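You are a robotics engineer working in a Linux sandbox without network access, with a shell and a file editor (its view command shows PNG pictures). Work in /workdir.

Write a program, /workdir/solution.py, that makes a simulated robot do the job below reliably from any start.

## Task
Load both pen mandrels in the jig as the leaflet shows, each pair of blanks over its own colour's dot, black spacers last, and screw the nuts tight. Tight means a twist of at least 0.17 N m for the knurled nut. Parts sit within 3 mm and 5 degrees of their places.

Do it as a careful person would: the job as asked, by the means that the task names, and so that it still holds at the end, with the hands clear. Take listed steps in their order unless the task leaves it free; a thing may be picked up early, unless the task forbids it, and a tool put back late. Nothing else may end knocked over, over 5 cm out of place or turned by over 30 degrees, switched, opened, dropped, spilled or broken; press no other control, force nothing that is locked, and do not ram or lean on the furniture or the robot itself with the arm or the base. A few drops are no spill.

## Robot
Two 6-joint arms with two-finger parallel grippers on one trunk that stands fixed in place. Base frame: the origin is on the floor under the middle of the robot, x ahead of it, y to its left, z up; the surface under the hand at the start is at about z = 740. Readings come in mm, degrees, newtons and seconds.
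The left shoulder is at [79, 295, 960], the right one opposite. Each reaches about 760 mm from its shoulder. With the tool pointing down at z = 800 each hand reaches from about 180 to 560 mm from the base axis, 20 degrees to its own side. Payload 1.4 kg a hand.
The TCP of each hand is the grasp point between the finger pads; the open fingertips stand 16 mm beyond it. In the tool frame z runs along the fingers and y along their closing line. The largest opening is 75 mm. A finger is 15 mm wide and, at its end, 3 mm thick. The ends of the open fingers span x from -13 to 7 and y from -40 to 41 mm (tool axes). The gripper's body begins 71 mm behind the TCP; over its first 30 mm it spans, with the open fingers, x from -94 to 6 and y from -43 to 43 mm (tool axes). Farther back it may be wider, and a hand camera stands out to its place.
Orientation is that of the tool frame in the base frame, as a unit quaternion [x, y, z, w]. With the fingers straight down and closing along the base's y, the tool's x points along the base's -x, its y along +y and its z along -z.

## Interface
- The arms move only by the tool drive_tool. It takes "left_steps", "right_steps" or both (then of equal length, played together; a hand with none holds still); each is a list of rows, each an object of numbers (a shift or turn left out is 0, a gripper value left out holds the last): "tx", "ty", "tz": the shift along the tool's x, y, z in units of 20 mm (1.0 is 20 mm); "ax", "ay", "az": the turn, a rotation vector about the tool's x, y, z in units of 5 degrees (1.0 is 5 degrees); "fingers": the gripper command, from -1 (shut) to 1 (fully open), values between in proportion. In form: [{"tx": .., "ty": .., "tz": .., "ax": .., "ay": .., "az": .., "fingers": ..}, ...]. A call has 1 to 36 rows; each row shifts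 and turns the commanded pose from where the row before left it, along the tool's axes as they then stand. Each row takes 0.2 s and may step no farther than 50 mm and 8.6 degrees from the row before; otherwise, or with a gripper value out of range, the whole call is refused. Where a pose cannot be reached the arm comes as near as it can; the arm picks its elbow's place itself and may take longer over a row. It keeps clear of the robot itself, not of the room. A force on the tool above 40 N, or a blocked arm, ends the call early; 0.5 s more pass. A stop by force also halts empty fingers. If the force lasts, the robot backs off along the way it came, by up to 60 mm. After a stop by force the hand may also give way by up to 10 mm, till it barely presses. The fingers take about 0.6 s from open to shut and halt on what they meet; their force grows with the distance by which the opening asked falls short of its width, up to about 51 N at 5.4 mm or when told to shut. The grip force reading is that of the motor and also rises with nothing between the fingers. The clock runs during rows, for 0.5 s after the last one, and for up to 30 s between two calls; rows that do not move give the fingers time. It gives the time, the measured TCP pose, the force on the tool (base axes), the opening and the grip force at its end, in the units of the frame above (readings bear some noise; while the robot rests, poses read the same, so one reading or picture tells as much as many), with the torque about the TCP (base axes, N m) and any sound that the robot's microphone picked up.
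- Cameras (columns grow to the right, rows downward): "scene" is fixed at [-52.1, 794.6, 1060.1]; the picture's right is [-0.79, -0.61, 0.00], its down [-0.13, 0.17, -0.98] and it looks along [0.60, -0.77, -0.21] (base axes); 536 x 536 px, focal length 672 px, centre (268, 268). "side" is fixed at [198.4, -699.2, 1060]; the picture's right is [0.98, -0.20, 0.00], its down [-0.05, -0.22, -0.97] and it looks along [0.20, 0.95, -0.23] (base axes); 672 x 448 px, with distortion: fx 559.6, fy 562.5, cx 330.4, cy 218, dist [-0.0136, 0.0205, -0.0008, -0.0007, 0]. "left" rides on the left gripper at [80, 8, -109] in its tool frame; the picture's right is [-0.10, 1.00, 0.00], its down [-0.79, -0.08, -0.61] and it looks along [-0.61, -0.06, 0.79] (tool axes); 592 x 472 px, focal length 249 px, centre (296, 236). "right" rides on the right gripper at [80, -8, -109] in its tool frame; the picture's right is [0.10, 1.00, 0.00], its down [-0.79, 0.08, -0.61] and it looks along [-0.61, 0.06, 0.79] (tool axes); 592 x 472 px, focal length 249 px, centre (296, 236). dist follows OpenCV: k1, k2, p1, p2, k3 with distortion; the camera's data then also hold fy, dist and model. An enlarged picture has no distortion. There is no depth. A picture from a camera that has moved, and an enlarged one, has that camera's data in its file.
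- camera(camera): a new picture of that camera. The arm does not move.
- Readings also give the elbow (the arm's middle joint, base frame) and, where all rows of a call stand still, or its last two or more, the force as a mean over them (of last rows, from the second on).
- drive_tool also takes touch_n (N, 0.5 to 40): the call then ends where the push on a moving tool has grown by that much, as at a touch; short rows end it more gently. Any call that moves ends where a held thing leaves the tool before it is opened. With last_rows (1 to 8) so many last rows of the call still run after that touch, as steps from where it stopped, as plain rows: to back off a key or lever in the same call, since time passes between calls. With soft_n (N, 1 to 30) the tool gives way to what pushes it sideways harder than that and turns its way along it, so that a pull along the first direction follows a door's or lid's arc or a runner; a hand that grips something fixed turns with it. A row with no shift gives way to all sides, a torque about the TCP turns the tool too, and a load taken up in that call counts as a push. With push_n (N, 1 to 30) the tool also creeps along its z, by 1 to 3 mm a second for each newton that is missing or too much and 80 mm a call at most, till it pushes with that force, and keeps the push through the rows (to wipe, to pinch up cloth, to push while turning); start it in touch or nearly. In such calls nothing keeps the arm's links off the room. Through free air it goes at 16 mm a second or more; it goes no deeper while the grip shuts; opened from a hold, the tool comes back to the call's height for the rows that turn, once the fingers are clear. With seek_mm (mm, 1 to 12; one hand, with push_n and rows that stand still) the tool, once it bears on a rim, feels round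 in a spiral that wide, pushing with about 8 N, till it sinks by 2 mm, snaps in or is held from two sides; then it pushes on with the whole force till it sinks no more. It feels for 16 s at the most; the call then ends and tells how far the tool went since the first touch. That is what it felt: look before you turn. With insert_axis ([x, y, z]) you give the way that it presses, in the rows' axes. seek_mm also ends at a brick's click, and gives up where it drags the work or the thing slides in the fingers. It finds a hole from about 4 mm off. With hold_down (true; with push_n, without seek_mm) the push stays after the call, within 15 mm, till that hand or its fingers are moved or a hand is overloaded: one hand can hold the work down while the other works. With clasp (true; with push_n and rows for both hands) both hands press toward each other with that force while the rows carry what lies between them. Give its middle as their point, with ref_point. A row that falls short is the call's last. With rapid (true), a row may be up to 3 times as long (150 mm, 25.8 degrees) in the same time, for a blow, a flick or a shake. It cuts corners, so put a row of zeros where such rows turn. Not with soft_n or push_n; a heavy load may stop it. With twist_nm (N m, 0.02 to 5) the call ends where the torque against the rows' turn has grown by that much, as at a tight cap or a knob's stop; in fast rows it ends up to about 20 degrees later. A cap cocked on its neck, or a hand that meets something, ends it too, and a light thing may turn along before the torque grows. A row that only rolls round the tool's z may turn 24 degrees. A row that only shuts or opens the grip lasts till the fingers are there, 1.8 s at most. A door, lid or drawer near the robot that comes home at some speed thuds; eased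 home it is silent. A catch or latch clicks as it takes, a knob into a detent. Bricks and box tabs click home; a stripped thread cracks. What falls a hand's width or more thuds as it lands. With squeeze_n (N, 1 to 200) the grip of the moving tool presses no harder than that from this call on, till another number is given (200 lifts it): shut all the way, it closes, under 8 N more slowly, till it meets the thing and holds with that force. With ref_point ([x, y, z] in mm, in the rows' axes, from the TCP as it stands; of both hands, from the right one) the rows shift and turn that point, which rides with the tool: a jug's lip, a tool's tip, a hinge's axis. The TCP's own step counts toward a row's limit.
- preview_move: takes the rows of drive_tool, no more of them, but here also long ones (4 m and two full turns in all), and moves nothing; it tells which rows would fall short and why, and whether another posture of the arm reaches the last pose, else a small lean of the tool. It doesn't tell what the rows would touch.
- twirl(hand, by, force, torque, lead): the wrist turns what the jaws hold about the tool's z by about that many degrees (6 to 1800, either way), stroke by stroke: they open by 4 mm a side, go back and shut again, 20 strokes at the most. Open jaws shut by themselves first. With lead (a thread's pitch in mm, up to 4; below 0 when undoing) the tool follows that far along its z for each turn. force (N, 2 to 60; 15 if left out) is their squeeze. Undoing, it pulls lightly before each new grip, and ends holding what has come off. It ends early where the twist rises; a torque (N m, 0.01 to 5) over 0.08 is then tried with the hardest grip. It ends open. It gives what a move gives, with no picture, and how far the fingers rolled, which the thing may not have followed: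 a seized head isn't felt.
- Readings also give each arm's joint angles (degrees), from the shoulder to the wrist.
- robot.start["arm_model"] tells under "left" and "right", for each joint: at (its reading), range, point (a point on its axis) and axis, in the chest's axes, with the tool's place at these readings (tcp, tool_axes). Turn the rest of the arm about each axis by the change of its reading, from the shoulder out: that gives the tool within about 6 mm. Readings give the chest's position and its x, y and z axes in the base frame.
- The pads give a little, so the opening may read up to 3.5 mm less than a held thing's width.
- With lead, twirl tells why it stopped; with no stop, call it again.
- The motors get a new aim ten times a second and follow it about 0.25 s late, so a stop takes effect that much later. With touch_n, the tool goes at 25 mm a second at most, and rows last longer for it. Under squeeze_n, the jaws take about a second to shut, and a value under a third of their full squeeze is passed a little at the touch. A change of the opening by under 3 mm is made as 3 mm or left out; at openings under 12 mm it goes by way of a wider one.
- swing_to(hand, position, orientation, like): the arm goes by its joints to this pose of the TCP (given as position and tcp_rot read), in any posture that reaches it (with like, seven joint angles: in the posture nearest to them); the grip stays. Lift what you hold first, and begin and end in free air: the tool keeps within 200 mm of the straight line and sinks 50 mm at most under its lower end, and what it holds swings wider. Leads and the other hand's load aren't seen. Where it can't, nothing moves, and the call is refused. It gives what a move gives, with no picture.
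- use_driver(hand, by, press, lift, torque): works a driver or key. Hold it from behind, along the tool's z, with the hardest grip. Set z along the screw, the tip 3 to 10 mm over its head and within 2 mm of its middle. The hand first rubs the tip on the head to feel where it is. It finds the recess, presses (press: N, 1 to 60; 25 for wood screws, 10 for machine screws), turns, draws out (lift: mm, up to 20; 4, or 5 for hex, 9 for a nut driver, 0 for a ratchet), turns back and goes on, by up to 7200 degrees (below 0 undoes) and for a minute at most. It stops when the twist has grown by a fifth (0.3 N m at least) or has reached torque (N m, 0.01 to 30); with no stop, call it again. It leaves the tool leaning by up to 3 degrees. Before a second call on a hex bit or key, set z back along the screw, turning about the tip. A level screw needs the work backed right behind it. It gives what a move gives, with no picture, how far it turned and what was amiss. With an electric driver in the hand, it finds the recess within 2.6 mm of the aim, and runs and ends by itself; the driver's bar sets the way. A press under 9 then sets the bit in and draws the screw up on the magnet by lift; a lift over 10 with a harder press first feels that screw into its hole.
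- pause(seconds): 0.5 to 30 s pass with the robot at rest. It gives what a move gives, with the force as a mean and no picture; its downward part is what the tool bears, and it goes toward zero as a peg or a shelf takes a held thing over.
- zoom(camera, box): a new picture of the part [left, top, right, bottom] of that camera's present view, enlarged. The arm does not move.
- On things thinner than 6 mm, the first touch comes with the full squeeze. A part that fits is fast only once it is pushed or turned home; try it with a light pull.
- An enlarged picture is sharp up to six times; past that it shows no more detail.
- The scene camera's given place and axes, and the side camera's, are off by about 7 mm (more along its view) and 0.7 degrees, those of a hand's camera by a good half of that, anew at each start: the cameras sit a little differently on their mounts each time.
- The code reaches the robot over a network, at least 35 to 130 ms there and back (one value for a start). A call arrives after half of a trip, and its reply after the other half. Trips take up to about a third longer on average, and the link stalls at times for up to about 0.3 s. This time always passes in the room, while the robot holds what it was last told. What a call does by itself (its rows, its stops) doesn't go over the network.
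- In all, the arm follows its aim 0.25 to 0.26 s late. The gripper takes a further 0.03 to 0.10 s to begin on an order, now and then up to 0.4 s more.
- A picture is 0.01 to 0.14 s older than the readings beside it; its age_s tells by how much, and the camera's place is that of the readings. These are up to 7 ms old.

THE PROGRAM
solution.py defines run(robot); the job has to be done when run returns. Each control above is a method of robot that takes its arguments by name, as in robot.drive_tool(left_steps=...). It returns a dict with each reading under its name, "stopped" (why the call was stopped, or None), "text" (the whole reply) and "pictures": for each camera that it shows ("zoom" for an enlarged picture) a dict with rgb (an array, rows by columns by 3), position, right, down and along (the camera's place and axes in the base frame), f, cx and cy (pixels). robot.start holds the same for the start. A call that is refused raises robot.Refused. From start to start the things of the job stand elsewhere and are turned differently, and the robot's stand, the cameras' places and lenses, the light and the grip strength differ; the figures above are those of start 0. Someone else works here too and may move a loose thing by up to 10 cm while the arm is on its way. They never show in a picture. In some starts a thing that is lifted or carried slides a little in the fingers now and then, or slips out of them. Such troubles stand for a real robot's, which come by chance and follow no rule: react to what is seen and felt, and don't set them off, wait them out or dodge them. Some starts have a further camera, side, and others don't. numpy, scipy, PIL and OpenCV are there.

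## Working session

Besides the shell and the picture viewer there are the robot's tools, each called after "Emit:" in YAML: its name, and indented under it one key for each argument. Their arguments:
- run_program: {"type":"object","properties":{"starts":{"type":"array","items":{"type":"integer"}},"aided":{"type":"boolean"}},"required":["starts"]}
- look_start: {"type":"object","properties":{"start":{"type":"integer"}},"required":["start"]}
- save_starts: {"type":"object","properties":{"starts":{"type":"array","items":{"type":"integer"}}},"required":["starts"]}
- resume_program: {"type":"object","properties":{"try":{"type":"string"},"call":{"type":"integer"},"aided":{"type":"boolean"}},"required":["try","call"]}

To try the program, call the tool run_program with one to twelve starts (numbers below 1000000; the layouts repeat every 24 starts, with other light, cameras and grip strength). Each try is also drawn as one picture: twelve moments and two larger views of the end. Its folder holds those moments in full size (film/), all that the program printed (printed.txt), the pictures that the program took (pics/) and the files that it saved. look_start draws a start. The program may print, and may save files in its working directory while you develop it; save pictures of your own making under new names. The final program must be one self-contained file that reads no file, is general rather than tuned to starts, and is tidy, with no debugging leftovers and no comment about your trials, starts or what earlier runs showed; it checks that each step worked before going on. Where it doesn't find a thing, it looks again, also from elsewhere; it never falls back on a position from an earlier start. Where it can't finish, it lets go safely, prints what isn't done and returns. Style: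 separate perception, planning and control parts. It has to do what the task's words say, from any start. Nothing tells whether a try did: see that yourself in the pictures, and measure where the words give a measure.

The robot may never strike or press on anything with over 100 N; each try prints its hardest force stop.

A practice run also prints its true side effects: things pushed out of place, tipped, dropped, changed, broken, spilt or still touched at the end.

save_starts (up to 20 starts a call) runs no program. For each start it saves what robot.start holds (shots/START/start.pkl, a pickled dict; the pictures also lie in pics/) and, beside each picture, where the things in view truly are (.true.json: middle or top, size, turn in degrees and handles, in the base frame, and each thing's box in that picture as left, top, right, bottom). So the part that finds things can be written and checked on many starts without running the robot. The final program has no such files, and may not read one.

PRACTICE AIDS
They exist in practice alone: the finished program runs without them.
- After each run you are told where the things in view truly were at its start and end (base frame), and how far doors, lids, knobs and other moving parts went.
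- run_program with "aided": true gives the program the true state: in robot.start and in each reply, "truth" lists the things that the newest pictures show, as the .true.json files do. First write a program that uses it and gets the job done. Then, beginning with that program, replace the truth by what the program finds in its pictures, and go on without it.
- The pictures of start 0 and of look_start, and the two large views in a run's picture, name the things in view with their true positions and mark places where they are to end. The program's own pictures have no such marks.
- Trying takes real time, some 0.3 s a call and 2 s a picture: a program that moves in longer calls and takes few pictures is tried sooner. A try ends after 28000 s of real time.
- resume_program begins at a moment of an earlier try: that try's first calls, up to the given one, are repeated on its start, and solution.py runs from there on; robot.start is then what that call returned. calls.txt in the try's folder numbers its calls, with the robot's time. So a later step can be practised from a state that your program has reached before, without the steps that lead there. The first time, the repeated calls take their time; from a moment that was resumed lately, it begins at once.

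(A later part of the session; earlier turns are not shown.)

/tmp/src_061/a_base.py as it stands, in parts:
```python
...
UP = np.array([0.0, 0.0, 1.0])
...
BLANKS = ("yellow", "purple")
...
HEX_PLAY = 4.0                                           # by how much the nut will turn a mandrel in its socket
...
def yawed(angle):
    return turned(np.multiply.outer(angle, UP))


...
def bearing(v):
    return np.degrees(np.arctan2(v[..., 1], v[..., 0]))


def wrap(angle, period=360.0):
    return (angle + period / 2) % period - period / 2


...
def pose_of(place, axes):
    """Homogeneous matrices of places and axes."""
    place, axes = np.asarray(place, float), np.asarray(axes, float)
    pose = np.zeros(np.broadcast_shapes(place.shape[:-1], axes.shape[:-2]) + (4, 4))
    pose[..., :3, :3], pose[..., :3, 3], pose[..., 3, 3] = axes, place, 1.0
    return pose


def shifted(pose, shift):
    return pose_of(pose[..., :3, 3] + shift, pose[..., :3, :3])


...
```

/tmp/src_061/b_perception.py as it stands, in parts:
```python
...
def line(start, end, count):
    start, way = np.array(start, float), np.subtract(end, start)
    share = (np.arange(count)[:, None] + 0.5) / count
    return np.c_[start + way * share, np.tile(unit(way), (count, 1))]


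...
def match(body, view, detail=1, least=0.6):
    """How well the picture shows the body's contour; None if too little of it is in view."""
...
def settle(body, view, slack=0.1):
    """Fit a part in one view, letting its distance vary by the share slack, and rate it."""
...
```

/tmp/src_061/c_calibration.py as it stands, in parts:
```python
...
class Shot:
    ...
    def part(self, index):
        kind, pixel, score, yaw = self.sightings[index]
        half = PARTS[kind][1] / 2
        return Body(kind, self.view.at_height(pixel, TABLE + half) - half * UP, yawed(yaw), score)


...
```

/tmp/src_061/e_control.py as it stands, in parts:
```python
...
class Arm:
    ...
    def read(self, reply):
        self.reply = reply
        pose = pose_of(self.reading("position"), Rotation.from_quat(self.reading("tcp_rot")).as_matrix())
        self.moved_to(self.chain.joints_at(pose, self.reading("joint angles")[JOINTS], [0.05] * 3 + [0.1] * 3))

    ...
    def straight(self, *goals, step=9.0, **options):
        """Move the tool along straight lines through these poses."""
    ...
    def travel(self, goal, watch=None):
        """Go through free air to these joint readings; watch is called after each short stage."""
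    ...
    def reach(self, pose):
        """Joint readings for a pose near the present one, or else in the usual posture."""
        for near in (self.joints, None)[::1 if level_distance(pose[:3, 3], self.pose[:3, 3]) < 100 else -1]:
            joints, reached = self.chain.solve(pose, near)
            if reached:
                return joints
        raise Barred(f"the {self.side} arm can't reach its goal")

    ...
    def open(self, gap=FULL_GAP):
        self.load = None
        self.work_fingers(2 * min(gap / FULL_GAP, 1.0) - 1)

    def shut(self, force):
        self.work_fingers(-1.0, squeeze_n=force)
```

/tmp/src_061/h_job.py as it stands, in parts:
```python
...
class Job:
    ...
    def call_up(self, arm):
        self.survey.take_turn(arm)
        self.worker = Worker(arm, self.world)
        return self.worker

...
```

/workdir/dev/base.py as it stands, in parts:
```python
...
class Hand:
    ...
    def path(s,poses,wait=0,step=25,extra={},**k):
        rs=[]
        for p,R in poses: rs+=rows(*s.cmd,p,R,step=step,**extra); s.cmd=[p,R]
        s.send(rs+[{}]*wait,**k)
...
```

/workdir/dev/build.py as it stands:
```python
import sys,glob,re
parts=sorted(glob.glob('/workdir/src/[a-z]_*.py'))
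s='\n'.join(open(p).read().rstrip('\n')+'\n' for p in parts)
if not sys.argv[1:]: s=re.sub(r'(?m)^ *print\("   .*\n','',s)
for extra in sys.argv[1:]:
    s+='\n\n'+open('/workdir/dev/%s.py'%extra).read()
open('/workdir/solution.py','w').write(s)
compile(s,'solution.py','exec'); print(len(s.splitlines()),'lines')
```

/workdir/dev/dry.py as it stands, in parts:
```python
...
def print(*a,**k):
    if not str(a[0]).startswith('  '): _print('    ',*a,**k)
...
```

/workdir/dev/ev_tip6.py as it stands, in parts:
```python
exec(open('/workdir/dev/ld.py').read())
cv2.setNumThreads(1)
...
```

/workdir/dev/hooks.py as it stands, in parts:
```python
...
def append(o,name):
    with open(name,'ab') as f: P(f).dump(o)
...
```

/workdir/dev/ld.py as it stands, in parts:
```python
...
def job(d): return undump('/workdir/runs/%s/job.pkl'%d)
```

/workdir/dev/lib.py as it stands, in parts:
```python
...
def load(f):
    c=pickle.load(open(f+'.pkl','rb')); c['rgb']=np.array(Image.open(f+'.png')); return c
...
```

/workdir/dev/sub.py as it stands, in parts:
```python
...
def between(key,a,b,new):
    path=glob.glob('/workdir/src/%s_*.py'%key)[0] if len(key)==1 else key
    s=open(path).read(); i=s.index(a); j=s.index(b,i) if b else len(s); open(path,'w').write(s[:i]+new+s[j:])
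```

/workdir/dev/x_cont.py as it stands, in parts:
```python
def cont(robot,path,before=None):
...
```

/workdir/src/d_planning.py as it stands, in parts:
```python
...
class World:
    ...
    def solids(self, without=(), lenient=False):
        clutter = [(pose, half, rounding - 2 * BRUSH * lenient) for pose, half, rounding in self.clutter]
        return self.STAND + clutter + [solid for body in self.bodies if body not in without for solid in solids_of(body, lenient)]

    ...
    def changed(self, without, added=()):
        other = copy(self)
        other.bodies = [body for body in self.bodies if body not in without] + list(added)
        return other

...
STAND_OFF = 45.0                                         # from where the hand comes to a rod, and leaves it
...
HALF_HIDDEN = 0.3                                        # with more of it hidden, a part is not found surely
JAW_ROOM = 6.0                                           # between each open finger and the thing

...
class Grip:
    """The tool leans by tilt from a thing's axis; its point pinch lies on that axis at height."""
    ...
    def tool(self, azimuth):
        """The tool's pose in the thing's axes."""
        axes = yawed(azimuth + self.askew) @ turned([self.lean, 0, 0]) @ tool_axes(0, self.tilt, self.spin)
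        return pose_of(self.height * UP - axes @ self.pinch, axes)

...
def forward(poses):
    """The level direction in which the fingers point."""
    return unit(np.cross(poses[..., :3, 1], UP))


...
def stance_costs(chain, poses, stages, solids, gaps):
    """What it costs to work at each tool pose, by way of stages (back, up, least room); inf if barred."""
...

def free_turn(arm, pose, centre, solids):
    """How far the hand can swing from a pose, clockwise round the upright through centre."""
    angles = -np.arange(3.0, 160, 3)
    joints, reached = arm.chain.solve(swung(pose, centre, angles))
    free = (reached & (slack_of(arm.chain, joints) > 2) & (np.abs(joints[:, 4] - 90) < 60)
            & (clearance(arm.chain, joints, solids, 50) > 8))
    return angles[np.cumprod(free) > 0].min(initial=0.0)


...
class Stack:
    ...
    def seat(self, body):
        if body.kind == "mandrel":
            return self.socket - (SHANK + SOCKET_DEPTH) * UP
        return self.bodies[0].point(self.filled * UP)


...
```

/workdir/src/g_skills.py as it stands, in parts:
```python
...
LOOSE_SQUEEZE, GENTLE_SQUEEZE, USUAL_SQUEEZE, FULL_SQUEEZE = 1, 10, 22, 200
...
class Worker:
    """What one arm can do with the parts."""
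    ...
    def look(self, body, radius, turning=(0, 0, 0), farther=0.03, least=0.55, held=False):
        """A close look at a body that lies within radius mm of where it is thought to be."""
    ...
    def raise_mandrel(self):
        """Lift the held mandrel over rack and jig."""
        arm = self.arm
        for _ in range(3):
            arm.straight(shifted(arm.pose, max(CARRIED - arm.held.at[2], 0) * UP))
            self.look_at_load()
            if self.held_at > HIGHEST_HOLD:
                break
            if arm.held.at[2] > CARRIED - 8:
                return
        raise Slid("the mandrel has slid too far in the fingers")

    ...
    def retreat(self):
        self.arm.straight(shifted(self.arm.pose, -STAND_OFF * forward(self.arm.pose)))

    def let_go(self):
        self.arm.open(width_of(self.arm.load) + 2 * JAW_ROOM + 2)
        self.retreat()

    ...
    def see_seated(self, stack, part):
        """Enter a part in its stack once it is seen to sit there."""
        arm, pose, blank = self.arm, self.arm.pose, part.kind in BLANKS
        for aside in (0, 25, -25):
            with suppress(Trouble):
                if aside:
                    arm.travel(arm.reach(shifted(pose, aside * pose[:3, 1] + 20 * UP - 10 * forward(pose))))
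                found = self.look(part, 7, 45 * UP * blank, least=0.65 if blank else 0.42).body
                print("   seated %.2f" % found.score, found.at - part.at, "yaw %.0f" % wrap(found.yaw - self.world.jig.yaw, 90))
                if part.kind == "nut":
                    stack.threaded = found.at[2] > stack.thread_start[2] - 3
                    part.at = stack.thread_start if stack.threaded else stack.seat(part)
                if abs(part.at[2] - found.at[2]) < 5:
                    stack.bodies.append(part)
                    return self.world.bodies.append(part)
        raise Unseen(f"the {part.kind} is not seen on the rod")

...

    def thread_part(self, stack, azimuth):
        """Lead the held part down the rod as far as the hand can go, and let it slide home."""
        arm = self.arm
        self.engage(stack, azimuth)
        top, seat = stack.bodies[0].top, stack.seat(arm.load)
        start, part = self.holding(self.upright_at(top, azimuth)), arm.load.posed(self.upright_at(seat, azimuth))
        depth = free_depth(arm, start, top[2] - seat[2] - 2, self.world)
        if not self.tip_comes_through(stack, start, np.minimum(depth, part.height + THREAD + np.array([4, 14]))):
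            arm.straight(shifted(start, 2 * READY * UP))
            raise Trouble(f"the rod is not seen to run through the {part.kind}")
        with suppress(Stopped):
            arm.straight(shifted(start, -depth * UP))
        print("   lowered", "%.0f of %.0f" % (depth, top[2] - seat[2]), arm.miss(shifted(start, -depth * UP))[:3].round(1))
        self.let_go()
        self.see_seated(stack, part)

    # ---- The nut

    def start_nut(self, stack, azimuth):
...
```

```bash
cd /workdir; grep -n "HEX_PLAY" src/*.py; cat > /tmp/t.py <<'EOF'
import glob,re
for d in sorted(glob.glob('runs/05[26]_start*')+glob.glob('runs/06[01]_start*')):
    try: L=open(d+'/detail.txt').read().split('\n')
    except: continue
    cur=None; out=[]
    for l in L:
        if l.startswith('  >'):
            m=re.match(r'  > (\w+) \[.*?\] (\w) tilt (\d+) .*az (\S+) (\S+) cost (\S+) (\S+)',l)
            cur=m.groups() if m and m.group(1) not in('steel','brass','spacer','nut','mandrel') else None
        elif 'seated' in l and cur:
            out.append('%s%s az%3.0f c%4.1f y%3s'%(cur[0][0],cur[1],float(cur[4]),float(cur[5]),l.split('yaw')[1].strip())+('*' if float(cur[4])%90 else ' '))
    print(d[5:].ljust(13),' | '.join(out))
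EOF
python3 /tmp/t.py
```

```text
src/a_base.py:40:HEX_PLAY = 4.0                                           # by how much the nut will turn a mandrel in its socket
src/h_job.py:53:                return fit_in(goal, self.world.jig.yaw + transfer.leaving + HEX_PLAY * (kind in BLANKS))
052_start81   yr az  0 c 7.1 y -1  | pl az  0 c 6.0 y  3  | yr az  0 c 9.3 y -0  | pl az  0 c 6.1 y -1 
052_start82   pl az  0 c 5.7 y -1  | yl az  0 c 8.7 y -3  | yl az  0 c10.8 y -1  | pl az  0 c 5.3 y -2 
052_start83   yr az  0 c 5.6 y -0  | pl az  0 c 6.2 y  1  | pl az  0 c 7.0 y  2  | yl az  0 c 9.4 y -6 
052_start84   yr az  0 c 5.5 y -0  | pl az  0 c 6.2 y -1  | yl az  0 c 5.9 y  2  | pl az  0 c 6.7 y -4 
052_start85   yl az  0 c 6.3 y -3  | pl az  0 c 7.1 y  1  | yl az  0 c 6.1 y  1  | pl az  0 c 6.4 y  2 
052_start86   pl az  0 c 5.5 y  0  | yr az  0 c 9.2 y  5  | yl az  0 c 9.4 y  3  | pl az  0 c 5.8 y -1 
052_start87   yr az  0 c 6.8 y 16  | pl az  0 c 5.5 y  0  | yr az  0 c 7.4 y  1  | pl az  0 c 7.5 y  1 
052_start88   pl az  0 c 5.4 y  0  | yl az  0 c 6.1 y -1  | pl az  0 c 5.1 y  1  | yl az  0 c 6.0 y -6 
052_start89   pl az  0 c 5.3 y -1  | yl az  0 c 5.6 y -0  | yl az  0 c 6.7 y  1  | pl az  0 c 8.9 y  1 
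052_start90   pl az  0 c 6.2 y  1  | yl az  0 c 9.8 y -5  | pl az  0 c 6.5 y -0  | yr az  0 c 6.2 y -2 
052_start91   pl az  0 c 6.5 y  2  | yr az  0 c 7.9 y  1  | yr az  0 c 7.4 y -1  | pl az  0 c 6.5 y  1 
052_start92   yr az  0 c 5.2 y -1  | pl az  0 c 5.9 y  4  | yr az  0 c 5.9 y -0  | pl az  0 c 6.0 y  0 
056_start100  
056_start101  yr az  0 c 5.6 y  4  | pl az  0 c 5.8 y  4  | pl az  0 c 6.0 y  3  | yr az  0 c 6.0 y  5 
056_start102  yr az  0 c 5.2 y  4  | pl az  0 c 7.5 y  4  | yr az  0 c 6.0 y  7  | pl az  0 c 6.8 y  3 
056_start103  pr az  0 c 5.8 y  4  | yr az  0 c 7.4 y  4  | pr az  0 c 6.6 y  4  | yr az  0 c 8.7 y  4 
056_start104  pl az  0 c 5.2 y-15  | yr az  0 c 6.5 y  3  | pl az  0 c 6.4 y  4  | yl az  0 c 6.3 y  4 
056_start93   yl az  0 c 5.6 y  3  | pl az  0 c 6.0 y  5  | yr az  0 c 6.1 y  2  | pl az  0 c 6.9 y  1 
056_start94   pl az  0 c 5.8 y  2  | yl az  0 c 6.7 y  6  | pl az  0 c 6.0 y  5 
056_start95   pl az  0 c 5.4 y  3  | yl az  0 c 9.7 y  1  | pl az  0 c 9.7 y  8  | yl az  0 c10.3 y  5 
056_start96   pl az  0 c 5.1 y  2  | yl az  0 c 6.3 y  4  | pl az  0 c 6.3 y  4  | yl az  0 c 6.3 y  4 
056_start97   yr az  0 c 5.4 y  5  | pl az  0 c 5.7 y  4  | yr az  0 c 5.5 y  4  | pl az  0 c 6.0 y -2 
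056_start98   yr az  0 c 5.9 y  6  | pl az  0 c 5.8 y-19  | pl az  0 c 6.9 y  6  | yr az  0 c 6.1 y  5 
056_start99   yr az  0 c 5.9 y  4  | pl az  0 c 6.0 y  6  | yr az  0 c 6.0 y  3  | pl az  0 c 6.5 y  4 
060_start105  pl az  0 c 6.9 y  3  | yr az  0 c 7.6 y  4  | pr az  0 c 8.0 y  4  | yr az  0 c 5.6 y  4 
060_start106  pl az  0 c 5.7 y  5  | yl az  0 c 8.8 y  4  | yl az  0 c10.7 y  4  | pl az  0 c 6.8 y  5 
060_start107  yr az  0 c 5.6 y  3  | pl az  0 c 6.2 y  4  | pl az  0 c 6.9 y  0  | yl az  0 c 9.5 y  4 
060_start108  yr az  0 c 5.5 y  5  | pl az  0 c 5.7 y  3  | yl az  0 c 5.8 y -1  | pl az  0 c 6.6 y  3 Traceback (most recent call last):
  File "/tmp/t.py", line 11, in <module>
    out.append('%s%s az%3.0f c%4.1f y%3s'%(cur[0][0],cur[1],float(cur[4]),float(cur[5]),l.split('yaw')[1].strip())+('*' if float(cur[4])%90 else ' '))
                                                                                        ~~~~~~~~~~~~~~^^^
IndexError: list index out of range
```

```bash
cd /workdir; sed -i "s/elif 'seated' in l and cur/elif 'seated' in l and 'yaw' in l and cur/; s/runs\/05\[26\]_start\*')+glob.glob('//" /tmp/t.py; python3 /tmp/t.py
```

```text
060_start105  pl az  0 c 6.9 y  3  | yr az  0 c 7.6 y  4  | pr az  0 c 8.0 y  4  | yr az  0 c 5.6 y  4 
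060_start106  pl az  0 c 5.7 y  5  | yl az  0 c 8.8 y  4  | yl az  0 c10.7 y  4  | pl az  0 c 6.8 y  5 
060_start107  yr az  0 c 5.6 y  3  | pl az  0 c 6.2 y  4  | pl az  0 c 6.9 y  0  | yl az  0 c 9.5 y  4 
060_start108  yr az  0 c 5.5 y  5  | pl az  0 c 5.7 y  3  | yl az  0 c 5.8 y -1  | pl az  0 c 6.6 y  3 
060_start109  yr az  0 c 7.1 y  5  | pl az  0 c 7.3 y  2  | yl az  0 c 7.4 y  4  | pl az  0 c 9.3 y -1  | pl az  0 c 9.3 y  6 
060_start110  pl az  0 c 5.5 y  5  | yr az  0 c 9.1 y 10  | yl az  0 c 9.4 y  2  | pl az  0 c 5.8 y  4 
060_start111  yr az  0 c 6.8 y  6  | pl az  0 c 5.5 y  4  | yr az  0 c 7.4 y  5  | pl az  0 c 5.9 y  5 
060_start112  pl az  0 c 5.4 y  3  | yl az  0 c 5.9 y  5  | pl az  0 c10.2 y  3  | yl az  0 c 5.9 y  5 
060_start113  pl az  0 c 5.3 y  5  | yl az  0 c 5.6 y  3  | yl az  0 c 6.7 y  5  | pl az  0 c 9.0 y  4 
060_start114  pl az  0 c 6.3 y  1  | yl az  0 c 9.7 y -0  | pl az  0 c 6.5 y -0  | yr az  0 c 6.2 y  4 
060_start115  pl az  0 c 6.4 y  4  | yr az  0 c 8.0 y  3  | pl az  0 c 6.4 y  1  | yr az  0 c 7.4 y  4 
060_start124  yr az  0 c 5.4 y  4  | pr az  0 c 6.4 y  5  | yr az  0 c 5.4 y  1  | pr az  0 c 6.8 y  5 
061_start116  yr az  0 c 5.2 y 19  | pl az  0 c 5.9 y  3  | yr az  0 c 5.9 y  4  | pl az  0 c 6.1 y  3 
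061_start117  yl az  0 c 5.6 y  3  | pl az  0 c 6.3 y 22  | yr az  0 c 6.2 y  4  | pl az  0 c 6.8 y  5 
061_start118  pl az  0 c 5.8 y  5  | yl az  0 c 6.7 y  3  | pl az  0 c 6.0 y  4  | yr az  0 c 5.6 y  2 
061_start119  pl az  0 c 5.5 y  2  | yl az  0 c 9.8 y  4  | pl az  0 c 9.9 y  3  | yl az  0 c10.2 y  4 
061_start120  pl az  0 c 5.1 y  4  | yl az  0 c 6.3 y  5  | pl az  0 c 6.3 y  5  | yl az  0 c 6.3 y  5 
061_start121  yr az  0 c 5.4 y  5  | pl az  0 c 5.8 y -4  | yr az  0 c 5.5 y  4  | pl az  0 c 6.0 y  7 
061_start122  yr az  0 c 5.9 y  4  | pl az  0 c 5.8 y  1  | yr az  0 c 6.3 y  3  | pl az  0 c 6.3 y  4 
061_start123  pl az  0 c 5.9 y  5  | yr az  0 c 5.9 y  5  | yr az  0 c 6.0 y  2  | pl az  0 c 6.4 y -1 
061_start125  yr az  0 c 5.6 y  6  | pl az  0 c 5.7 y  2  | pl az  0 c 5.9 y  3  | yr az  0 c 6.0 y  3 
061_start126  yr az  0 c 5.2 y  7  | pl az  0 c 7.6 y 13  | yr az  0 c 6.0 y  7  | pl az  0 c 6.9 y  5 
061_start133  yl az  0 c 6.4 y  5  | pl az  0 c 7.5 y  6  | yl az  0 c 6.1 y  4  | pl az  0 c 6.4 y  3 
061_start135  yr az  0 c 6.9 y  8  | pl az  0 c 5.5 y  2  | yr az  0 c 7.4 y  4  | pl az  0 c 8.3 y  4 
```

```bash
cd /workdir; cat > /tmp/e.py <<'EOF'
import sys; sys.path.insert(0,'/workdir/dev'); from sub import *
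sub('d','''def free_turn(arm, pose, centre, solids):''','''def squaring_pose(arm, world, blank):
    """The tool's pose for a pinch that brings a blank on its rod into line with the jig; None if there is none."""
    tools = np.array([Grip(tilt, 36, (0, 0, 5)).tool(np.arange(0, 360, 90) + HEX_PLAY) for tilt in (48, 55, 62, 70)])
    poses = pose_of(blank.at, world.jig.axes) @ tools.reshape(-1, 4, 4)
    costs = stance_costs(arm.chain, poses, ((0, 0, 6), (STAND_OFF, 0, 8)), world.solids([blank]), BLANK_GAP)
    return poses[costs.argmin()] if costs.min() < np.inf else None


def free_turn(arm, pose, centre, solids):''')
sub('d','''JAW_ROOM = 6.0  ''','''BLANK_GAP = 38.0                                         # fits round a blank however it is turned
JAW_ROOM = 6.0  ''')
sub('g','''                    part.at = stack.thread_start if stack.threaded else stack.seat(part)
                if abs(part.at[2] - found.at[2]) < 5:
''','''                    part.at = stack.thread_start if stack.threaded else stack.seat(part)
                if abs(part.at[2] - found.at[2]) < 5:
                    part.axes = yawed(found.yaw)
''')
sub('g','''    def thread_part(self, stack, azimuth):''','''    def square_up(self, blank):
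        """Pinch a blank that has turned on its way down the rod, which brings it back into line."""
        arm = self.arm
        for _ in range(2):
            crooked = abs(wrap(blank.yaw - self.world.jig.yaw - HEX_PLAY, 90)) > 3
            pose = squaring_pose(arm, self.world, blank) if crooked else None
            if pose is None:
                return
            arm.open(BLANK_GAP)
            arm.travel(arm.reach(shifted(pose, -STAND_OFF * forward(pose))))
            pose = shifted(pose, self.look(blank, 7, 4 * UP).body.at - blank.at)
            arm.straight(pose)
            arm.settle(pose, 1.5, 4.0, 1.2, tries=5)
            arm.shut(GENTLE_SQUEEZE)
            arm.open(BLANK_GAP)
            self.retreat()
            blank.axes = yawed(self.look(blank, 7, 45 * UP).body.yaw)
            print("   squared", "%.1f" % wrap(blank.yaw - self.world.jig.yaw, 90), "tilt %.0f" % np.degrees(np.arccos(-pose[2, 2])))

    def thread_part(self, stack, azimuth):''')
sub('g','''        self.let_go()
        self.see_seated(stack, part)
''','''        self.let_go()
        self.see_seated(stack, part)
        if part.kind in BLANKS:
            self.square_up(part)
''')
EOF
python3 /tmp/e.py; cat > dev/x_sq.py <<'EOF'
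_tp=Worker.thread_part; _R=np.random.default_rng(int(time.time()))
def thread_part(s,stack,az):
    if s.arm.load.kind in BLANKS: az+=_R.choice([-1,1])*_R.uniform(7,22)
    return _tp(s,stack,az)
Worker.thread_part=thread_part
_nt=next_transfer
def next_transfer(arms,world):
    return None if min(len(s.bodies) for s in world.stacks)>=5 else _nt(arms,world)
EOF
python3 dev/build.py hooks x_full x_sq; sed -n 1,60p src/a_base.py | grep -n "import\|HEX"
```

```text
3412 lines
6:from contextlib import suppress
7:from copy import copy
8:from dataclasses import dataclass, field, replace
9:from functools import cached_property, partial
10:from itertools import combinations, product, starmap
12:import cv2
13:import numpy as np
14:from scipy.sparse.csgraph import dijkstra
15:from scipy.spatial.transform import Rotation
40:HEX_PLAY = 4.0                                           # by how much the nut will turn a mandrel in its socket
```

Emit:
run_program:
  starts: [116,117,121,126]

```text
start 116: the program ran to its end; ended at 914 s after 537 calls; force stops 0; side effects: none; picture: runs/064_start116/film.png
truly, at the start (base frame, mm): pen mandrel middle [486.0, 200.0, 871.0], turned -90.0 degrees; steel bushing middle [368.0, 64.0, 745.0], turned -70.0 degrees; purple pen blank middle [478.0, 107.0, 765.0], turned -13.0 degrees; brass bushing middle [617.0, -140.0, 746.0], turned -170.0 degrees; purple pen blank middle [385.0, 143.0, 765.0], turned 156.0 degrees; steel bushing middle [381.0, -77.0, 745.0], turned 154.0 degrees; black spacer middle [469.0, -272.0, 748.0], turned 169.0 degrees; pen mandrel middle [554.0, 200.0, 871.0], turned -90.0 degrees; steel bushing middle [565.0, -179.0, 745.0], turned 151.0 degrees; yellow pen blank middle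 [332.0, -40.0, 765.0], turned 125.0 degrees; brass bushing middle [375.0, -184.0, 746.0], turned -180.0 degrees; yellow pen blank middle [365.0, -140.0, 765.0], turned -24.0 degrees; steel bushing middle [513.0, -211.0, 745.0], turned 64.0 degrees; black spacer middle [307.0, -224.0, 748.0], turned -108.0 degrees; knurled nut middle [299.0, -267.0, 745.0], turned -22.0 degrees; knurled nut middle [450.0, -181.0, 745.0], turned 8.0 degrees
truly, at the end (base frame, mm): pen mandrel middle [490.0, 5.0, 871.0], turned -90.0 degrees; steel bushing middle [490.0, 4.0, 829.0], turned -29.0 degrees; purple pen blank middle [490.0, 4.0, 922.0], turned 3.0 degrees; brass bushing middle [490.0, -105.0, 891.0], turned -171.0 degrees; purple pen blank middle [490.0, 4.0, 860.0], turned -176.0 degrees; steel bushing middle [381.0, -77.0, 745.0], turned 154.0 degrees; black spacer middle [469.0, -272.0, 748.0], turned 169.0 degrees; pen mandrel middle [490.0, -105.0, 871.0], turned -150.0 degrees; steel bushing middle [565.0, -179.0, 745.0], turned 151.0 degrees; yellow pen blank middle [490.0, -104.0, 860.0], turned 94.0 degrees; brass bushing middle [490.0, 4.0, 891.0], turned 148.0 degrees; yellow pen blank middle [490.0, -105.0, 922.0], turned -86.0 degrees; steel bushing middle [490.0, -105.0, 829.0], turned 76.0 degrees; black spacer middle [307.0, -224.0, 748.0], turned -108.0 degrees; knurled nut middle [299.0, -267.0, 745.0], turned -22.0 degrees; knurled nut middle [450.0, -181.0, 745.0], turned 8.0 degrees
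The job is not done: no hand can get at the next part.
calls 537 setbacks 1 t 914 real 481 [5, 5] [False, False]

start 117: the program ran to its end; ended at 1161 s after 690 calls; force stops 0; side effects: none; picture: runs/064_start117/film.png
truly, at the start (base frame, mm): pen mandrel middle [436.0, 300.0, 871.0], turned -90.0 degrees; steel bushing middle [432.0, -157.0, 745.0], turned -42.0 degrees; purple pen blank middle [570.0, 11.0, 765.0], turned -150.0 degrees; brass bushing middle [360.0, -122.0, 746.0], turned 167.0 degrees; purple pen blank middle [571.0, 63.0, 765.0], turned -169.0 degrees; steel bushing middle [389.0, 236.0, 745.0], turned 164.0 degrees; black spacer middle [368.0, -50.0, 748.0], turned -149.0 degrees; pen mandrel middle [504.0, 300.0, 871.0], turned -90.0 degrees; steel bushing middle [488.0, -83.0, 745.0], turned 105.0 degrees; yellow pen blank middle [531.0, 71.0, 765.0], turned -141.0 degrees; brass bushing middle [331.0, 114.0, 746.0], turned -61.0 degrees; yellow pen blank middle [300.0, 33.0, 765.0], turned -54.0 degrees; steel bushing middle [545.0, -36.0, 745.0], turned 13.0 degrees; black spacer middle [272.0, -45.0, 748.0], turned -60.0 degrees; knurled nut middle [328.0, -165.0, 745.0], turned -24.0 degrees; knurled nut middle [223.0, -229.0, 745.0], turned 112.0 degrees
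truly, at the end (base frame, mm): pen mandrel middle [440.0, -5.0, 871.0], turned -150.0 degrees; steel bushing middle [440.0, -5.0, 829.0], turned -20.0 degrees; purple pen blank middle [440.0, 105.0, 860.0], turned 4.0 degrees; brass bushing middle [440.0, 105.0, 891.0], turned -180.0 degrees; purple pen blank middle [440.0, 105.0, 922.0], turned -87.0 degrees; steel bushing middle [469.0, 171.0, 745.0], turned 18.0 degrees; black spacer middle [368.0, -50.0, 748.0], turned -149.0 degrees; pen mandrel middle [440.0, 105.0, 871.0], turned -90.0 degrees; steel bushing middle [440.0, 105.0, 829.0], turned 99.0 degrees; yellow pen blank middle [440.0, -5.0, 922.0], turned 95.0 degrees; brass bushing middle [440.0, -5.0, 891.0], turned -71.0 degrees; yellow pen blank middle [440.0, -5.0, 860.0], turned 3.0 degrees; steel bushing middle [545.0, -36.0, 745.0], turned 13.0 degrees; black spacer middle [272.0, -45.0, 748.0], turned -60.0 degrees; knurled nut middle [328.0, -165.0, 745.0], turned -24.0 degrees; knurled nut middle [223.0, -229.0, 745.0], turned 112.0 degrees
The job is not done: no hand can get at the next part.
calls 690 setbacks 2 t 1161 real 608 [5, 5] [False, False]

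start 121: the program ran to its end; ended at 1188 s after 693 calls; force stops 0; side effects: none; picture: runs/064_start121/film.png
truly, at the start (base frame, mm): pen mandrel middle [486.0, 250.0, 871.0], turned -90.0 degrees; steel bushing middle [405.0, -113.0, 745.0], turned -97.0 degrees; purple pen blank middle [593.0, 15.0, 765.0], turned -11.0 degrees; brass bushing middle [404.0, -44.0, 746.0], turned -16.0 degrees; purple pen blank middle [385.0, 221.0, 765.0], turned -44.0 degrees; steel bushing middle [393.0, 95.0, 745.0], turned 90.0 degrees; black spacer middle [444.0, -259.0, 748.0], turned 51.0 degrees; pen mandrel middle [554.0, 250.0, 871.0], turned -90.0 degrees; steel bushing middle [303.0, -62.0, 745.0], turned -12.0 degrees; yellow pen blank middle [444.0, -153.0, 765.0], turned 100.0 degrees; brass bushing middle [344.0, -154.0, 746.0], turned -153.0 degrees; yellow pen blank middle [405.0, 56.0, 765.0], turned -41.0 degrees; steel bushing middle [578.0, -23.0, 745.0], turned -145.0 degrees; black spacer middle [386.0, -186.0, 748.0], turned 126.0 degrees; knurled nut middle [435.0, -208.0, 745.0], turned -114.0 degrees; knurled nut middle [281.0, -286.0, 745.0], turned 158.0 degrees
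truly, at the end (base frame, mm): pen mandrel middle [490.0, 56.0, 871.0], turned -90.0 degrees; steel bushing middle [490.0, 56.0, 829.0], turned -74.0 degrees; purple pen blank middle [490.0, 56.0, 922.0], turned 4.0 degrees; brass bushing middle [490.0, -55.0, 891.0], turned -28.0 degrees; purple pen blank middle [490.0, 56.0, 860.0], turned 4.0 degrees; steel bushing middle [393.0, 95.0, 745.0], turned 90.0 degrees; black spacer middle [444.0, -259.0, 748.0], turned 51.0 degrees; pen mandrel middle [490.0, -55.0, 871.0], turned -151.0 degrees; steel bushing middle [490.0, -55.0, 829.0], turned -28.0 degrees; yellow pen blank middle [490.0, -55.0, 860.0], turned 94.0 degrees; brass bushing middle [490.0, 56.0, 891.0], turned -125.0 degrees; yellow pen blank middle [490.0, -55.0, 922.0], turned 4.0 degrees; steel bushing middle [578.0, -23.0, 745.0], turned -145.0 degrees; black spacer middle [386.0, -186.0, 748.0], turned 126.0 degrees; knurled nut middle [435.0, -208.0, 745.0], turned -114.0 degrees; knurled nut middle [281.0, -286.0, 745.0], turned 158.0 degrees
The job is not done: no hand can get at the next part.
calls 693 setbacks 3 t 1188 real 590 [5, 5] [False, False]

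start 126: the program ran to its end; ended at 1068 s after 630 calls; force stops 0; side effects: none; picture: runs/064_start126/film.png
truly, at the start (base frame, mm): pen mandrel middle [486.0, 200.0, 871.0], turned -90.0 degrees; steel bushing middle [524.0, 82.0, 745.0], turned 88.0 degrees; purple pen blank middle [477.0, 96.0, 765.0], turned 114.0 degrees; brass bushing middle [502.0, -295.0, 746.0], turned -108.0 degrees; purple pen blank middle [567.0, 129.0, 765.0], turned 46.0 degrees; steel bushing middle [618.0, -116.0, 745.0], turned 176.0 degrees; black spacer middle [363.0, -209.0, 748.0], turned 107.0 degrees; pen mandrel middle [554.0, 200.0, 871.0], turned -90.0 degrees; steel bushing middle [648.0, -231.0, 745.0], turned 158.0 degrees; yellow pen blank middle [297.0, -7.0, 765.0], turned -131.0 degrees; brass bushing middle [576.0, -170.0, 746.0], turned -72.0 degrees; yellow pen blank middle [423.0, 245.0, 765.0], turned -94.0 degrees; steel bushing middle [417.0, -174.0, 745.0], turned -51.0 degrees; black spacer middle [584.0, -41.0, 748.0], turned 139.0 degrees; knurled nut middle [362.0, -141.0, 745.0], turned 120.0 degrees; knurled nut middle [394.0, -55.0, 745.0], turned 96.0 degrees
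truly, at the end (base frame, mm): pen mandrel middle [490.0, 5.0, 871.0], turned -90.0 degrees; steel bushing middle [524.0, 82.0, 745.0], turned 88.0 degrees; purple pen blank middle [490.0, 4.0, 860.0], turned 94.0 degrees; brass bushing middle [490.0, -105.0, 891.0], turned -90.0 degrees; purple pen blank middle [490.0, 5.0, 922.0], turned 95.0 degrees; steel bushing middle [626.0, -19.0, 745.0], turned -173.0 degrees; black spacer middle [363.0, -209.0, 748.0], turned 107.0 degrees; pen mandrel middle [490.0, -105.0, 871.0], turned -150.0 degrees; steel bushing middle [490.0, 5.0, 829.0], turned -170.0 degrees; yellow pen blank middle [490.0, -105.0, 860.0], turned 44.0 degrees; brass bushing middle [490.0, 5.0, 891.0], turned -86.0 degrees; yellow pen blank middle [490.0, -105.0, 922.0], turned 3.0 degrees; steel bushing middle [490.0, -105.0, 829.0], turned -49.0 degrees; black spacer middle [381.0, 14.0, 748.0], turned 120.0 degrees; knurled nut middle [362.0, -141.0, 745.0], turned 120.0 degrees; knurled nut middle [394.0, -55.0, 745.0], turned 96.0 degrees
The job is not done: no hand can get at the next part.
calls 630 setbacks 2 t 1068 real 549 [5, 5] [False, False]
```

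```bash
cd /workdir; for s in 116 117 121 126; do echo == $s; grep -E 'squared|Setback|Trying|^   !|review' runs/064_start$s/detail.txt | cut -c1-150; done; grep -n -A12 "> yellow" runs/064_start126/detail.txt | head -60 | cut -c1-160
```

```text
== 116
   squared 3.8 tilt 62
   squared 2.2 tilt 62
   squared 3.9 tilt 48
Trying again: the left arm can't reach its goal.
   squared 4.1 tilt 48
   !1  call 532 see 134 gap [38.0, 37.7]
== 117
   !1 deliver thread_part thread_part engage carry travel follow glide glide drive send call 240 see 57 gap [0.0, 27.4]
Setback: the left arm was stopped: stopped in row 26 (left hand): the held thing left the tool; the commanded pose is now the measured one.
   review 2 [('steel', array([477., 168., 746.]), False, 0, 0.84)] []
   squared 0.4 tilt 62
   squared 3.4 tilt 62
   squared 5.5 tilt 62
   squared 4.6 tilt 48
   squared 2.9 tilt 48
   !2  call 685 see 209 gap [37.8, 37.8]
== 121
Trying again: the mandrel has slid through the fingers.
   !1 deliver raise_mandrel look_at_load find_held_mandrel call 92 see 8 gap [3.1, 74.9]
Setback: the mandrel has slid through the fingers.
   !2 take take take lift straight glide glide drive send call 312 see 76 gap [26.9, 0.0]
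Setback: the right arm was stopped: stopped in row 6 (right hand): the held thing left the tool; the commanded pose is now the measured one.
   review 2 [('yellow', array([400.,  56., 765.]), False, 50, 0.96)] []
   squared 5.6 tilt 62
   squared 4.6 tilt 62
   squared 8.4 tilt 48
   squared 4.8 tilt 48
   squared 4.7 tilt 48
   !3  call 688 see 174 gap [37.8, 30.8]
== 126
   !1 take take take come_from_above look call 249 see 60 gap [20.3, 24.4]
Setback: the steel is not seen where it should be.
   review 2 [('steel', array([640.,  -7., 746.]), False, 0, 0.77)] []
   squared -44.8 tilt 62
   squared 44.8 tilt 62
   squared 3.5 tilt 62
   squared 5.8 tilt 48
Trying again: the left arm can't reach its goal.
   squared 4.3 tilt 48
   !2  call 625 see 180 gap [37.7, 37.7]
60:  > yellow [310.  -4.] r tilt 48 lean 0.0 askew 0.0 az 0.0 0.0 cost 5.2 yellow call 304 see 98 t 524
61-   pick [0.65 1.36 2.59]
62-   load [-0.1  0.4  0.5] [ 0.4 -0.2 -0. ] 0.96
63-   load [0.1 0.  0. ] [-0.  -0.3  0.1] 0.98
64-   tip [ 0.86 -1.12  0.41] [-1.5 -1.1  0.5  0.6] 0.58
65-   engage -0.4 [-0.53  1.56 -8.4 ]
66-   apart 0.6
67-   lowered 128 of 156 [-0.5 -0.6  0.1]
68-   seated 0.83 [-0.25  1.24 -0.37] yaw 45
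69-   squared -44.8 tilt 62
70-   squared 44.8 tilt 62
71-  > purple [487. 104.] l tilt 48 lean 0.0 askew 0.0 az 0.0 0.0 cost 7.4 purple call 361 see 112 t 607
72-   pick [-0.1  -1.4   0.52]
--
99:  > yellow [430. 253.] l tilt 39 lean 0 askew 0 az 0.0 270.0 cost 5.8 [330. -40.] call 470 see 142 t 792
100-   pick [-1.    0.96 -1.45]
101-   load [ 0.2 -0.6  0.1] [-0.4 -0.1  0. ] 0.83
102-   load [-0.1 -0.1 -0. ] [0.1 0.1 0.1] 0.85
103:  > yellow [333. -40.] r tilt 48 lean 0.0 askew 0.0 az 180.0 0.0 cost 6.0 yellow call 493 see 147 t 844
104-   pick [2.02 0.74 0.7 ]
105-   load [-0.4  0.1  0.8] [0.4 0.2 0. ] 0.99
106-   load [ 0.8  0.3 -0.1] [ 0.5 -1.6 -0. ] 0.95
107-   tip [-0.44 -0.43  0.21] [ 0.7  0.4  0.1  0.3  0.3 -0.9] 0.52
108-   engage -0.4 [ 0.35  0.74 -7.36]
109-   apart 0.1
110-   lowered 92 of 94 [-1.3 -0.6 -1.5]
111-   seated 0.96 [ 1.5   2.05 -0.  ] yaw 13
112-   squared 5.8 tilt 48
113-  > purple [576. 139.] l tilt 25 lean 0 askew 0 az 270.0 270.0 cost 4.2 [330. -40.] call 558 see 162 t 944
114-   pick [-0.99 -1.84  1.73]
115-   load [ 0.2 -0.3  0.6] [-0.1 -0.2  0.1] 0.86
```

```bash
cd /workdir; cat > /tmp/e.py <<'EOF'
import sys; sys.path.insert(0,'/workdir/dev'); from sub import *
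between('d','def squaring_pose(','def free_turn(','''def squaring_pose(arm, world, blank):
    """The tool's pose for a pinch that turns a blank on its rod into line with the jig; None if it needs or allows none."""
    askew = wrap(blank.yaw - world.jig.yaw - HEX_PLAY, 90)
    azimuths = np.arange(0, 360, 90) + HEX_PLAY + askew - np.clip(askew, -25, 25)   # corner to corner, it would jam
    tools = np.vstack([Grip(tilt, 36, (0, 0, 5)).tool(azimuths) for tilt in (48, 55, 62, 70)])
    poses = pose_of(blank.at, world.jig.axes) @ tools
    costs = stance_costs(arm.chain, poses, ((0, 0, 6), (STAND_OFF, 0, 8)), world.solids([blank]), BLANK_GAP)
    return poses[costs.argmin()] if abs(askew) > 3 and costs.min() < np.inf else None


''')
sub('g','''        for _ in range(2):
            crooked = abs(wrap(blank.yaw - self.world.jig.yaw - HEX_PLAY, 90)) > 3
            pose = squaring_pose(arm, self.world, blank) if crooked else None
''','''        for _ in range(3):
            pose = squaring_pose(arm, self.world, blank)
''')
EOF
python3 /tmp/e.py; cat > dev/x_b2.py <<'EOF'
def run(robot):
    def before(J):
        W=J.world; st=[s for s in W.stacks if s.colour=='yellow'][0]; b=st.bodies[2]
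        print('calls yaw',b.yaw)
        J.call_up(J.arms[1]).square_up(b); J.worker=None
    cont(robot,'064_start126',before=before)
EOF
python3 dev/build.py hooks x_full x_cont x_b2; tail -1 runs/064_start126/calls.txt
```

```text
3426 lines
630 1067.8 s camera
```

Emit:
resume_program:
  try: "runs/064_start126"
  call: 630

```text
start 126: the program ran to its end; ended at 2176 s after 547 calls; force stops 0; side effects: none; picture: runs/065_start126/film.png
truly, at the start (base frame, mm): pen mandrel middle [486.0, 200.0, 871.0], turned -90.0 degrees; steel bushing middle [524.0, 82.0, 745.0], turned 88.0 degrees; purple pen blank middle [477.0, 96.0, 765.0], turned 114.0 degrees; brass bushing middle [502.0, -295.0, 746.0], turned -108.0 degrees; purple pen blank middle [567.0, 129.0, 765.0], turned 46.0 degrees; steel bushing middle [618.0, -116.0, 745.0], turned 176.0 degrees; black spacer middle [363.0, -209.0, 748.0], turned 107.0 degrees; pen mandrel middle [554.0, 200.0, 871.0], turned -90.0 degrees; steel bushing middle [648.0, -231.0, 745.0], turned 158.0 degrees; yellow pen blank middle [297.0, -7.0, 765.0], turned -131.0 degrees; brass bushing middle [576.0, -170.0, 746.0], turned -72.0 degrees; yellow pen blank middle [423.0, 245.0, 765.0], turned -94.0 degrees; steel bushing middle [417.0, -174.0, 745.0], turned -51.0 degrees; black spacer middle [584.0, -41.0, 748.0], turned 139.0 degrees; knurled nut middle [362.0, -141.0, 745.0], turned 120.0 degrees; knurled nut middle [394.0, -55.0, 745.0], turned 96.0 degrees
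truly, at the end (base frame, mm): pen mandrel middle [490.0, 5.0, 871.0], turned -94.0 degrees; steel bushing middle [490.0, 5.0, 952.0], turned 66.0 degrees; purple pen blank middle [490.0, 5.0, 860.0], turned 89.0 degrees; brass bushing middle [490.0, -105.0, 891.0], turned -96.0 degrees; purple pen blank middle [490.0, 5.0, 922.0], turned 90.0 degrees; steel bushing middle [490.0, -105.0, 952.0], turned -177.0 degrees; black spacer middle [490.0, 5.0, 966.0], turned 120.0 degrees; pen mandrel middle [490.0, -105.0, 871.0], turned -153.0 degrees; steel bushing middle [490.0, 5.0, 829.0], turned -173.0 degrees; yellow pen blank middle [490.0, -105.0, 860.0], turned 39.0 degrees; brass bushing middle [490.0, 5.0, 891.0], turned -91.0 degrees; yellow pen blank middle [490.0, -105.0, 922.0], turned -2.0 degrees; steel bushing middle [490.0, -105.0, 829.0], turned -53.0 degrees; black spacer middle [490.0, -105.0, 966.0], turned 93.0 degrees; knurled nut middle [490.0, -105.0, 979.0], turned 114.0 degrees; knurled nut middle [490.0, 5.0, 979.0], turned 97.0 degrees
calls yaw -43.65638860831313
Both done
calls 547 setbacks 0 t 2176 real 675 [8, 8] [True, True]
```

```bash
cd /workdir; grep -E 'squared|Setback|Trying|^   !|review|calls' runs/065_start126/detail.txt | cut -c1-150; cat dev/dryall.sh
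```

```text
calls yaw -43.65638860831313
calls 547 setbacks 0 t 2176 real 675 [8, 8] [True, True]
#!/bin/bash
cd /workdir; (timeout 570 python3 dev/dry.py 0 1 2 3 4 5 6 7 8 9 10 11 > /tmp/d1.txt 2>&1 & timeout 570 python3 dev/dry.py 12 13 14 15 16 17 18 19 20 21 22 23 > /tmp/d2.txt 2>&1; wait); cat /tmp/d1.txt /tmp/d2.txt | sed 's/\[8, 8\] \[True, True\]/ok/' | cut -c1-250 | awk '/ ok /{printf "%s(%s) ",$1,$6;next}{print}'
```

```bash
cd /workdir; grep -n "def squaring_pose" -A9 src/d_planning.py; cat > /tmp/t2.py <<'EOF'
exec(open('/workdir/dev/ld.py').read())
J=job('064_start126'); W=J.world
st=[s for s in W.stacks if s.colour=='yellow'][0]; b=st.bodies[2]
for label,world in (('with the upper parts',W),('without them',W.changed(st.bodies[3:]))):
    for yaw in (-44,-30,-15,20,35,46):
        b.axes=yawed(yaw)
        out=[]
        for arm in J.arms:
            p=squaring_pose(arm,world,b)
            out.append(None if p is None else (round(float(bearing(forward(p)))),round(float(np.degrees(np.arccos(-p[2,2]))))))
        print(label,yaw,out)
EOF
python3 /tmp/t2.py
```

```text
531:def squaring_pose(arm, world, blank):
532-    """The tool's pose for a pinch that turns a blank on its rod into line with the jig; None if it needs or allows none."""
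533-    askew = wrap(blank.yaw - world.jig.yaw - HEX_PLAY, 90)
534-    azimuths = np.arange(0, 360, 90) + HEX_PLAY + askew - np.clip(askew, -25, 25)   # corner to corner, it would jam
535-    tools = np.vstack([Grip(tilt, 36, (0, 0, 5)).tool(azimuths) for tilt in (48, 55, 62, 70)])
536-    poses = pose_of(blank.at, world.jig.axes) @ tools
537-    costs = stance_costs(arm.chain, poses, ((0, 0, 6), (STAND_OFF, 0, 8)), world.solids([blank]), BLANK_GAP)
538-    return poses[costs.argmin()] if abs(askew) > 3 and costs.min() < np.inf else None
539-
540-
with the upper parts -44 [None, None]
with the upper parts -30 [None, None]
with the upper parts -15 [(6, 62), (6, 62)]
with the upper parts 20 [(6, 62), (6, 62)]
with the upper parts 35 [(10, 62), (10, 62)]
with the upper parts 46 [None, None]
without them -44 [(21, 70), (21, 62)]
without them -30 [(-5, 62), (-5, 62)]
without them -15 [(6, 62), (6, 62)]
without them 20 [(6, 62), (6, 62)]
without them 35 [(10, 62), (10, 62)]
without them 46 [(21, 70), (21, 62)]
```

```bash
cd /workdir; sed -i 's/_R.uniform(7,22)/_R.uniform(36,46)/; s/>=5 else/>=3 else/' dev/x_sq.py; python3 dev/build.py hooks x_full x_sq
```

```text
3413 lines
```

Emit:
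run_program:
  starts: [126,116]

```text
start 126: the program ran to its end; ended at 709 s after 426 calls; force stops 0; side effects: none; picture: runs/066_start126/film.png
truly, at the start (base frame, mm): pen mandrel middle [486.0, 200.0, 871.0], turned -90.0 degrees; steel bushing middle [524.0, 82.0, 745.0], turned 88.0 degrees; purple pen blank middle [477.0, 96.0, 765.0], turned 114.0 degrees; brass bushing middle [502.0, -295.0, 746.0], turned -108.0 degrees; purple pen blank middle [567.0, 129.0, 765.0], turned 46.0 degrees; steel bushing middle [618.0, -116.0, 745.0], turned 176.0 degrees; black spacer middle [363.0, -209.0, 748.0], turned 107.0 degrees; pen mandrel middle [554.0, 200.0, 871.0], turned -90.0 degrees; steel bushing middle [648.0, -231.0, 745.0], turned 158.0 degrees; yellow pen blank middle [297.0, -7.0, 765.0], turned -131.0 degrees; brass bushing middle [576.0, -170.0, 746.0], turned -72.0 degrees; yellow pen blank middle [423.0, 245.0, 765.0], turned -94.0 degrees; steel bushing middle [417.0, -174.0, 745.0], turned -51.0 degrees; black spacer middle [584.0, -41.0, 748.0], turned 139.0 degrees; knurled nut middle [362.0, -141.0, 745.0], turned 120.0 degrees; knurled nut middle [394.0, -55.0, 745.0], turned 96.0 degrees
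truly, at the end (base frame, mm): pen mandrel middle [490.0, 5.0, 871.0], turned -90.0 degrees; steel bushing middle [524.0, 82.0, 745.0], turned 88.0 degrees; purple pen blank middle [490.0, 5.0, 860.0], turned 94.0 degrees; brass bushing middle [502.0, -295.0, 746.0], turned -108.0 degrees; purple pen blank middle [567.0, 129.0, 765.0], turned 46.0 degrees; steel bushing middle [490.0, 5.0, 829.0], turned -175.0 degrees; black spacer middle [363.0, -209.0, 748.0], turned 107.0 degrees; pen mandrel middle [490.0, -105.0, 871.0], turned -150.0 degrees; steel bushing middle [648.0, -231.0, 745.0], turned 158.0 degrees; yellow pen blank middle [490.0, -105.0, 860.0], turned -177.0 degrees; brass bushing middle [576.0, -170.0, 746.0], turned -72.0 degrees; yellow pen blank middle [423.0, 245.0, 765.0], turned -94.0 degrees; steel bushing middle [490.0, -105.0, 829.0], turned -55.0 degrees; black spacer middle [381.0, 13.0, 748.0], turned 119.0 degrees; knurled nut middle [362.0, -141.0, 745.0], turned 120.0 degrees; knurled nut middle [394.0, -55.0, 745.0], turned 96.0 degrees
The job is not done: no hand can get at the next part.
calls 426 setbacks 1 t 709 real 342 [3, 3] [False, False]

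start 116: the program ran to its end; ended at 682 s after 398 calls; force stops 0; side effects: none; picture: runs/066_start116/film.png
truly, at the start (base frame, mm): pen mandrel middle [486.0, 200.0, 871.0], turned -90.0 degrees; steel bushing middle [368.0, 64.0, 745.0], turned -70.0 degrees; purple pen blank middle [478.0, 107.0, 765.0], turned -13.0 degrees; brass bushing middle [617.0, -140.0, 746.0], turned -170.0 degrees; purple pen blank middle [385.0, 143.0, 765.0], turned 156.0 degrees; steel bushing middle [381.0, -77.0, 745.0], turned 154.0 degrees; black spacer middle [469.0, -272.0, 748.0], turned 169.0 degrees; pen mandrel middle [554.0, 200.0, 871.0], turned -90.0 degrees; steel bushing middle [565.0, -179.0, 745.0], turned 151.0 degrees; yellow pen blank middle [332.0, -40.0, 765.0], turned 125.0 degrees; brass bushing middle [375.0, -184.0, 746.0], turned -180.0 degrees; yellow pen blank middle [365.0, -140.0, 765.0], turned -24.0 degrees; steel bushing middle [513.0, -211.0, 745.0], turned 64.0 degrees; black spacer middle [307.0, -224.0, 748.0], turned -108.0 degrees; knurled nut middle [299.0, -267.0, 745.0], turned -22.0 degrees; knurled nut middle [450.0, -181.0, 745.0], turned 8.0 degrees
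truly, at the end (base frame, mm): pen mandrel middle [490.0, 5.0, 871.0], turned -90.0 degrees; steel bushing middle [490.0, 5.0, 829.0], turned -53.0 degrees; purple pen blank middle [478.0, 107.0, 765.0], turned -13.0 degrees; brass bushing middle [617.0, -140.0, 746.0], turned -170.0 degrees; purple pen blank middle [490.0, 4.0, 860.0], turned 147.0 degrees; steel bushing middle [381.0, -77.0, 745.0], turned 154.0 degrees; black spacer middle [469.0, -272.0, 748.0], turned 169.0 degrees; pen mandrel middle [490.0, -105.0, 871.0], turned -150.0 degrees; steel bushing middle [565.0, -179.0, 745.0], turned 151.0 degrees; yellow pen blank middle [490.0, -104.0, 860.0], turned 95.0 degrees; brass bushing middle [375.0, -184.0, 746.0], turned -180.0 degrees; yellow pen blank middle [365.0, -140.0, 765.0], turned -24.0 degrees; steel bushing middle [490.0, -104.0, 829.0], turned 77.0 degrees; black spacer middle [307.0, -224.0, 748.0], turned -108.0 degrees; knurled nut middle [299.0, -267.0, 745.0], turned -22.0 degrees; knurled nut middle [450.0, -181.0, 745.0], turned 8.0 degrees
The job is not done: no hand can get at the next part.
calls 398 setbacks 3 t 682 real 316 [3, 3] [False, False]
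```

```bash
cd /workdir; for s in 116 126; do echo == $s; grep -E 'seated|squared|Setback|Trying|^   !|review' runs/066_start$s/detail.txt | cut -c1-150; done
```

```text
== 116
   !1 take take take come_from_the_side look call 127 see 20 gap [29.6, 75.1]
Setback: the mandrel is not seen where it should be.
   !2 take take take come_from_the_side look call 134 see 21 gap [29.6, 75.1]
Setback: the mandrel is not seen where it should be.
   seated 0.61 [0.94 1.09 0.42] yaw 9
   seated 0.61 [ 1.57  1.59 -0.04] yaw 10
   seated 0.79 [-0.93  2.28  0.31] yaw -38
   squared -14.7 tilt 62
   squared 11.5 tilt 62
   squared 4.0 tilt 62
   seated 0.81 [ 1.63 -0.53  0.23] yaw -36
   squared -34.4 tilt 62
   squared -33.3 tilt 62
   squared -32.5 tilt 62
   !3  call 393 see 94 gap [37.7, 37.7]
== 126
   seated 0.62 [-0.08  2.14  0.07] yaw -0
   seated 0.63 [-1.66  2.23  0.88] yaw -0
Trying again: the right arm can't reach its goal.
Trying again: the right arm can't reach its goal.
   seated 0.83 [-0.92  1.84  0.97] yaw -44
   squared 23.1 tilt 62
   squared 2.1 tilt 62
Trying again: the left arm can't reach its goal.
   seated 0.83 [-0.17  0.01 -0.17] yaw -36
   squared -35.2 tilt 62
   squared -10.0 tilt 62
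   squared -2.6 tilt 62
   !1  call 421 see 102 gap [38.0, 38.0]
```

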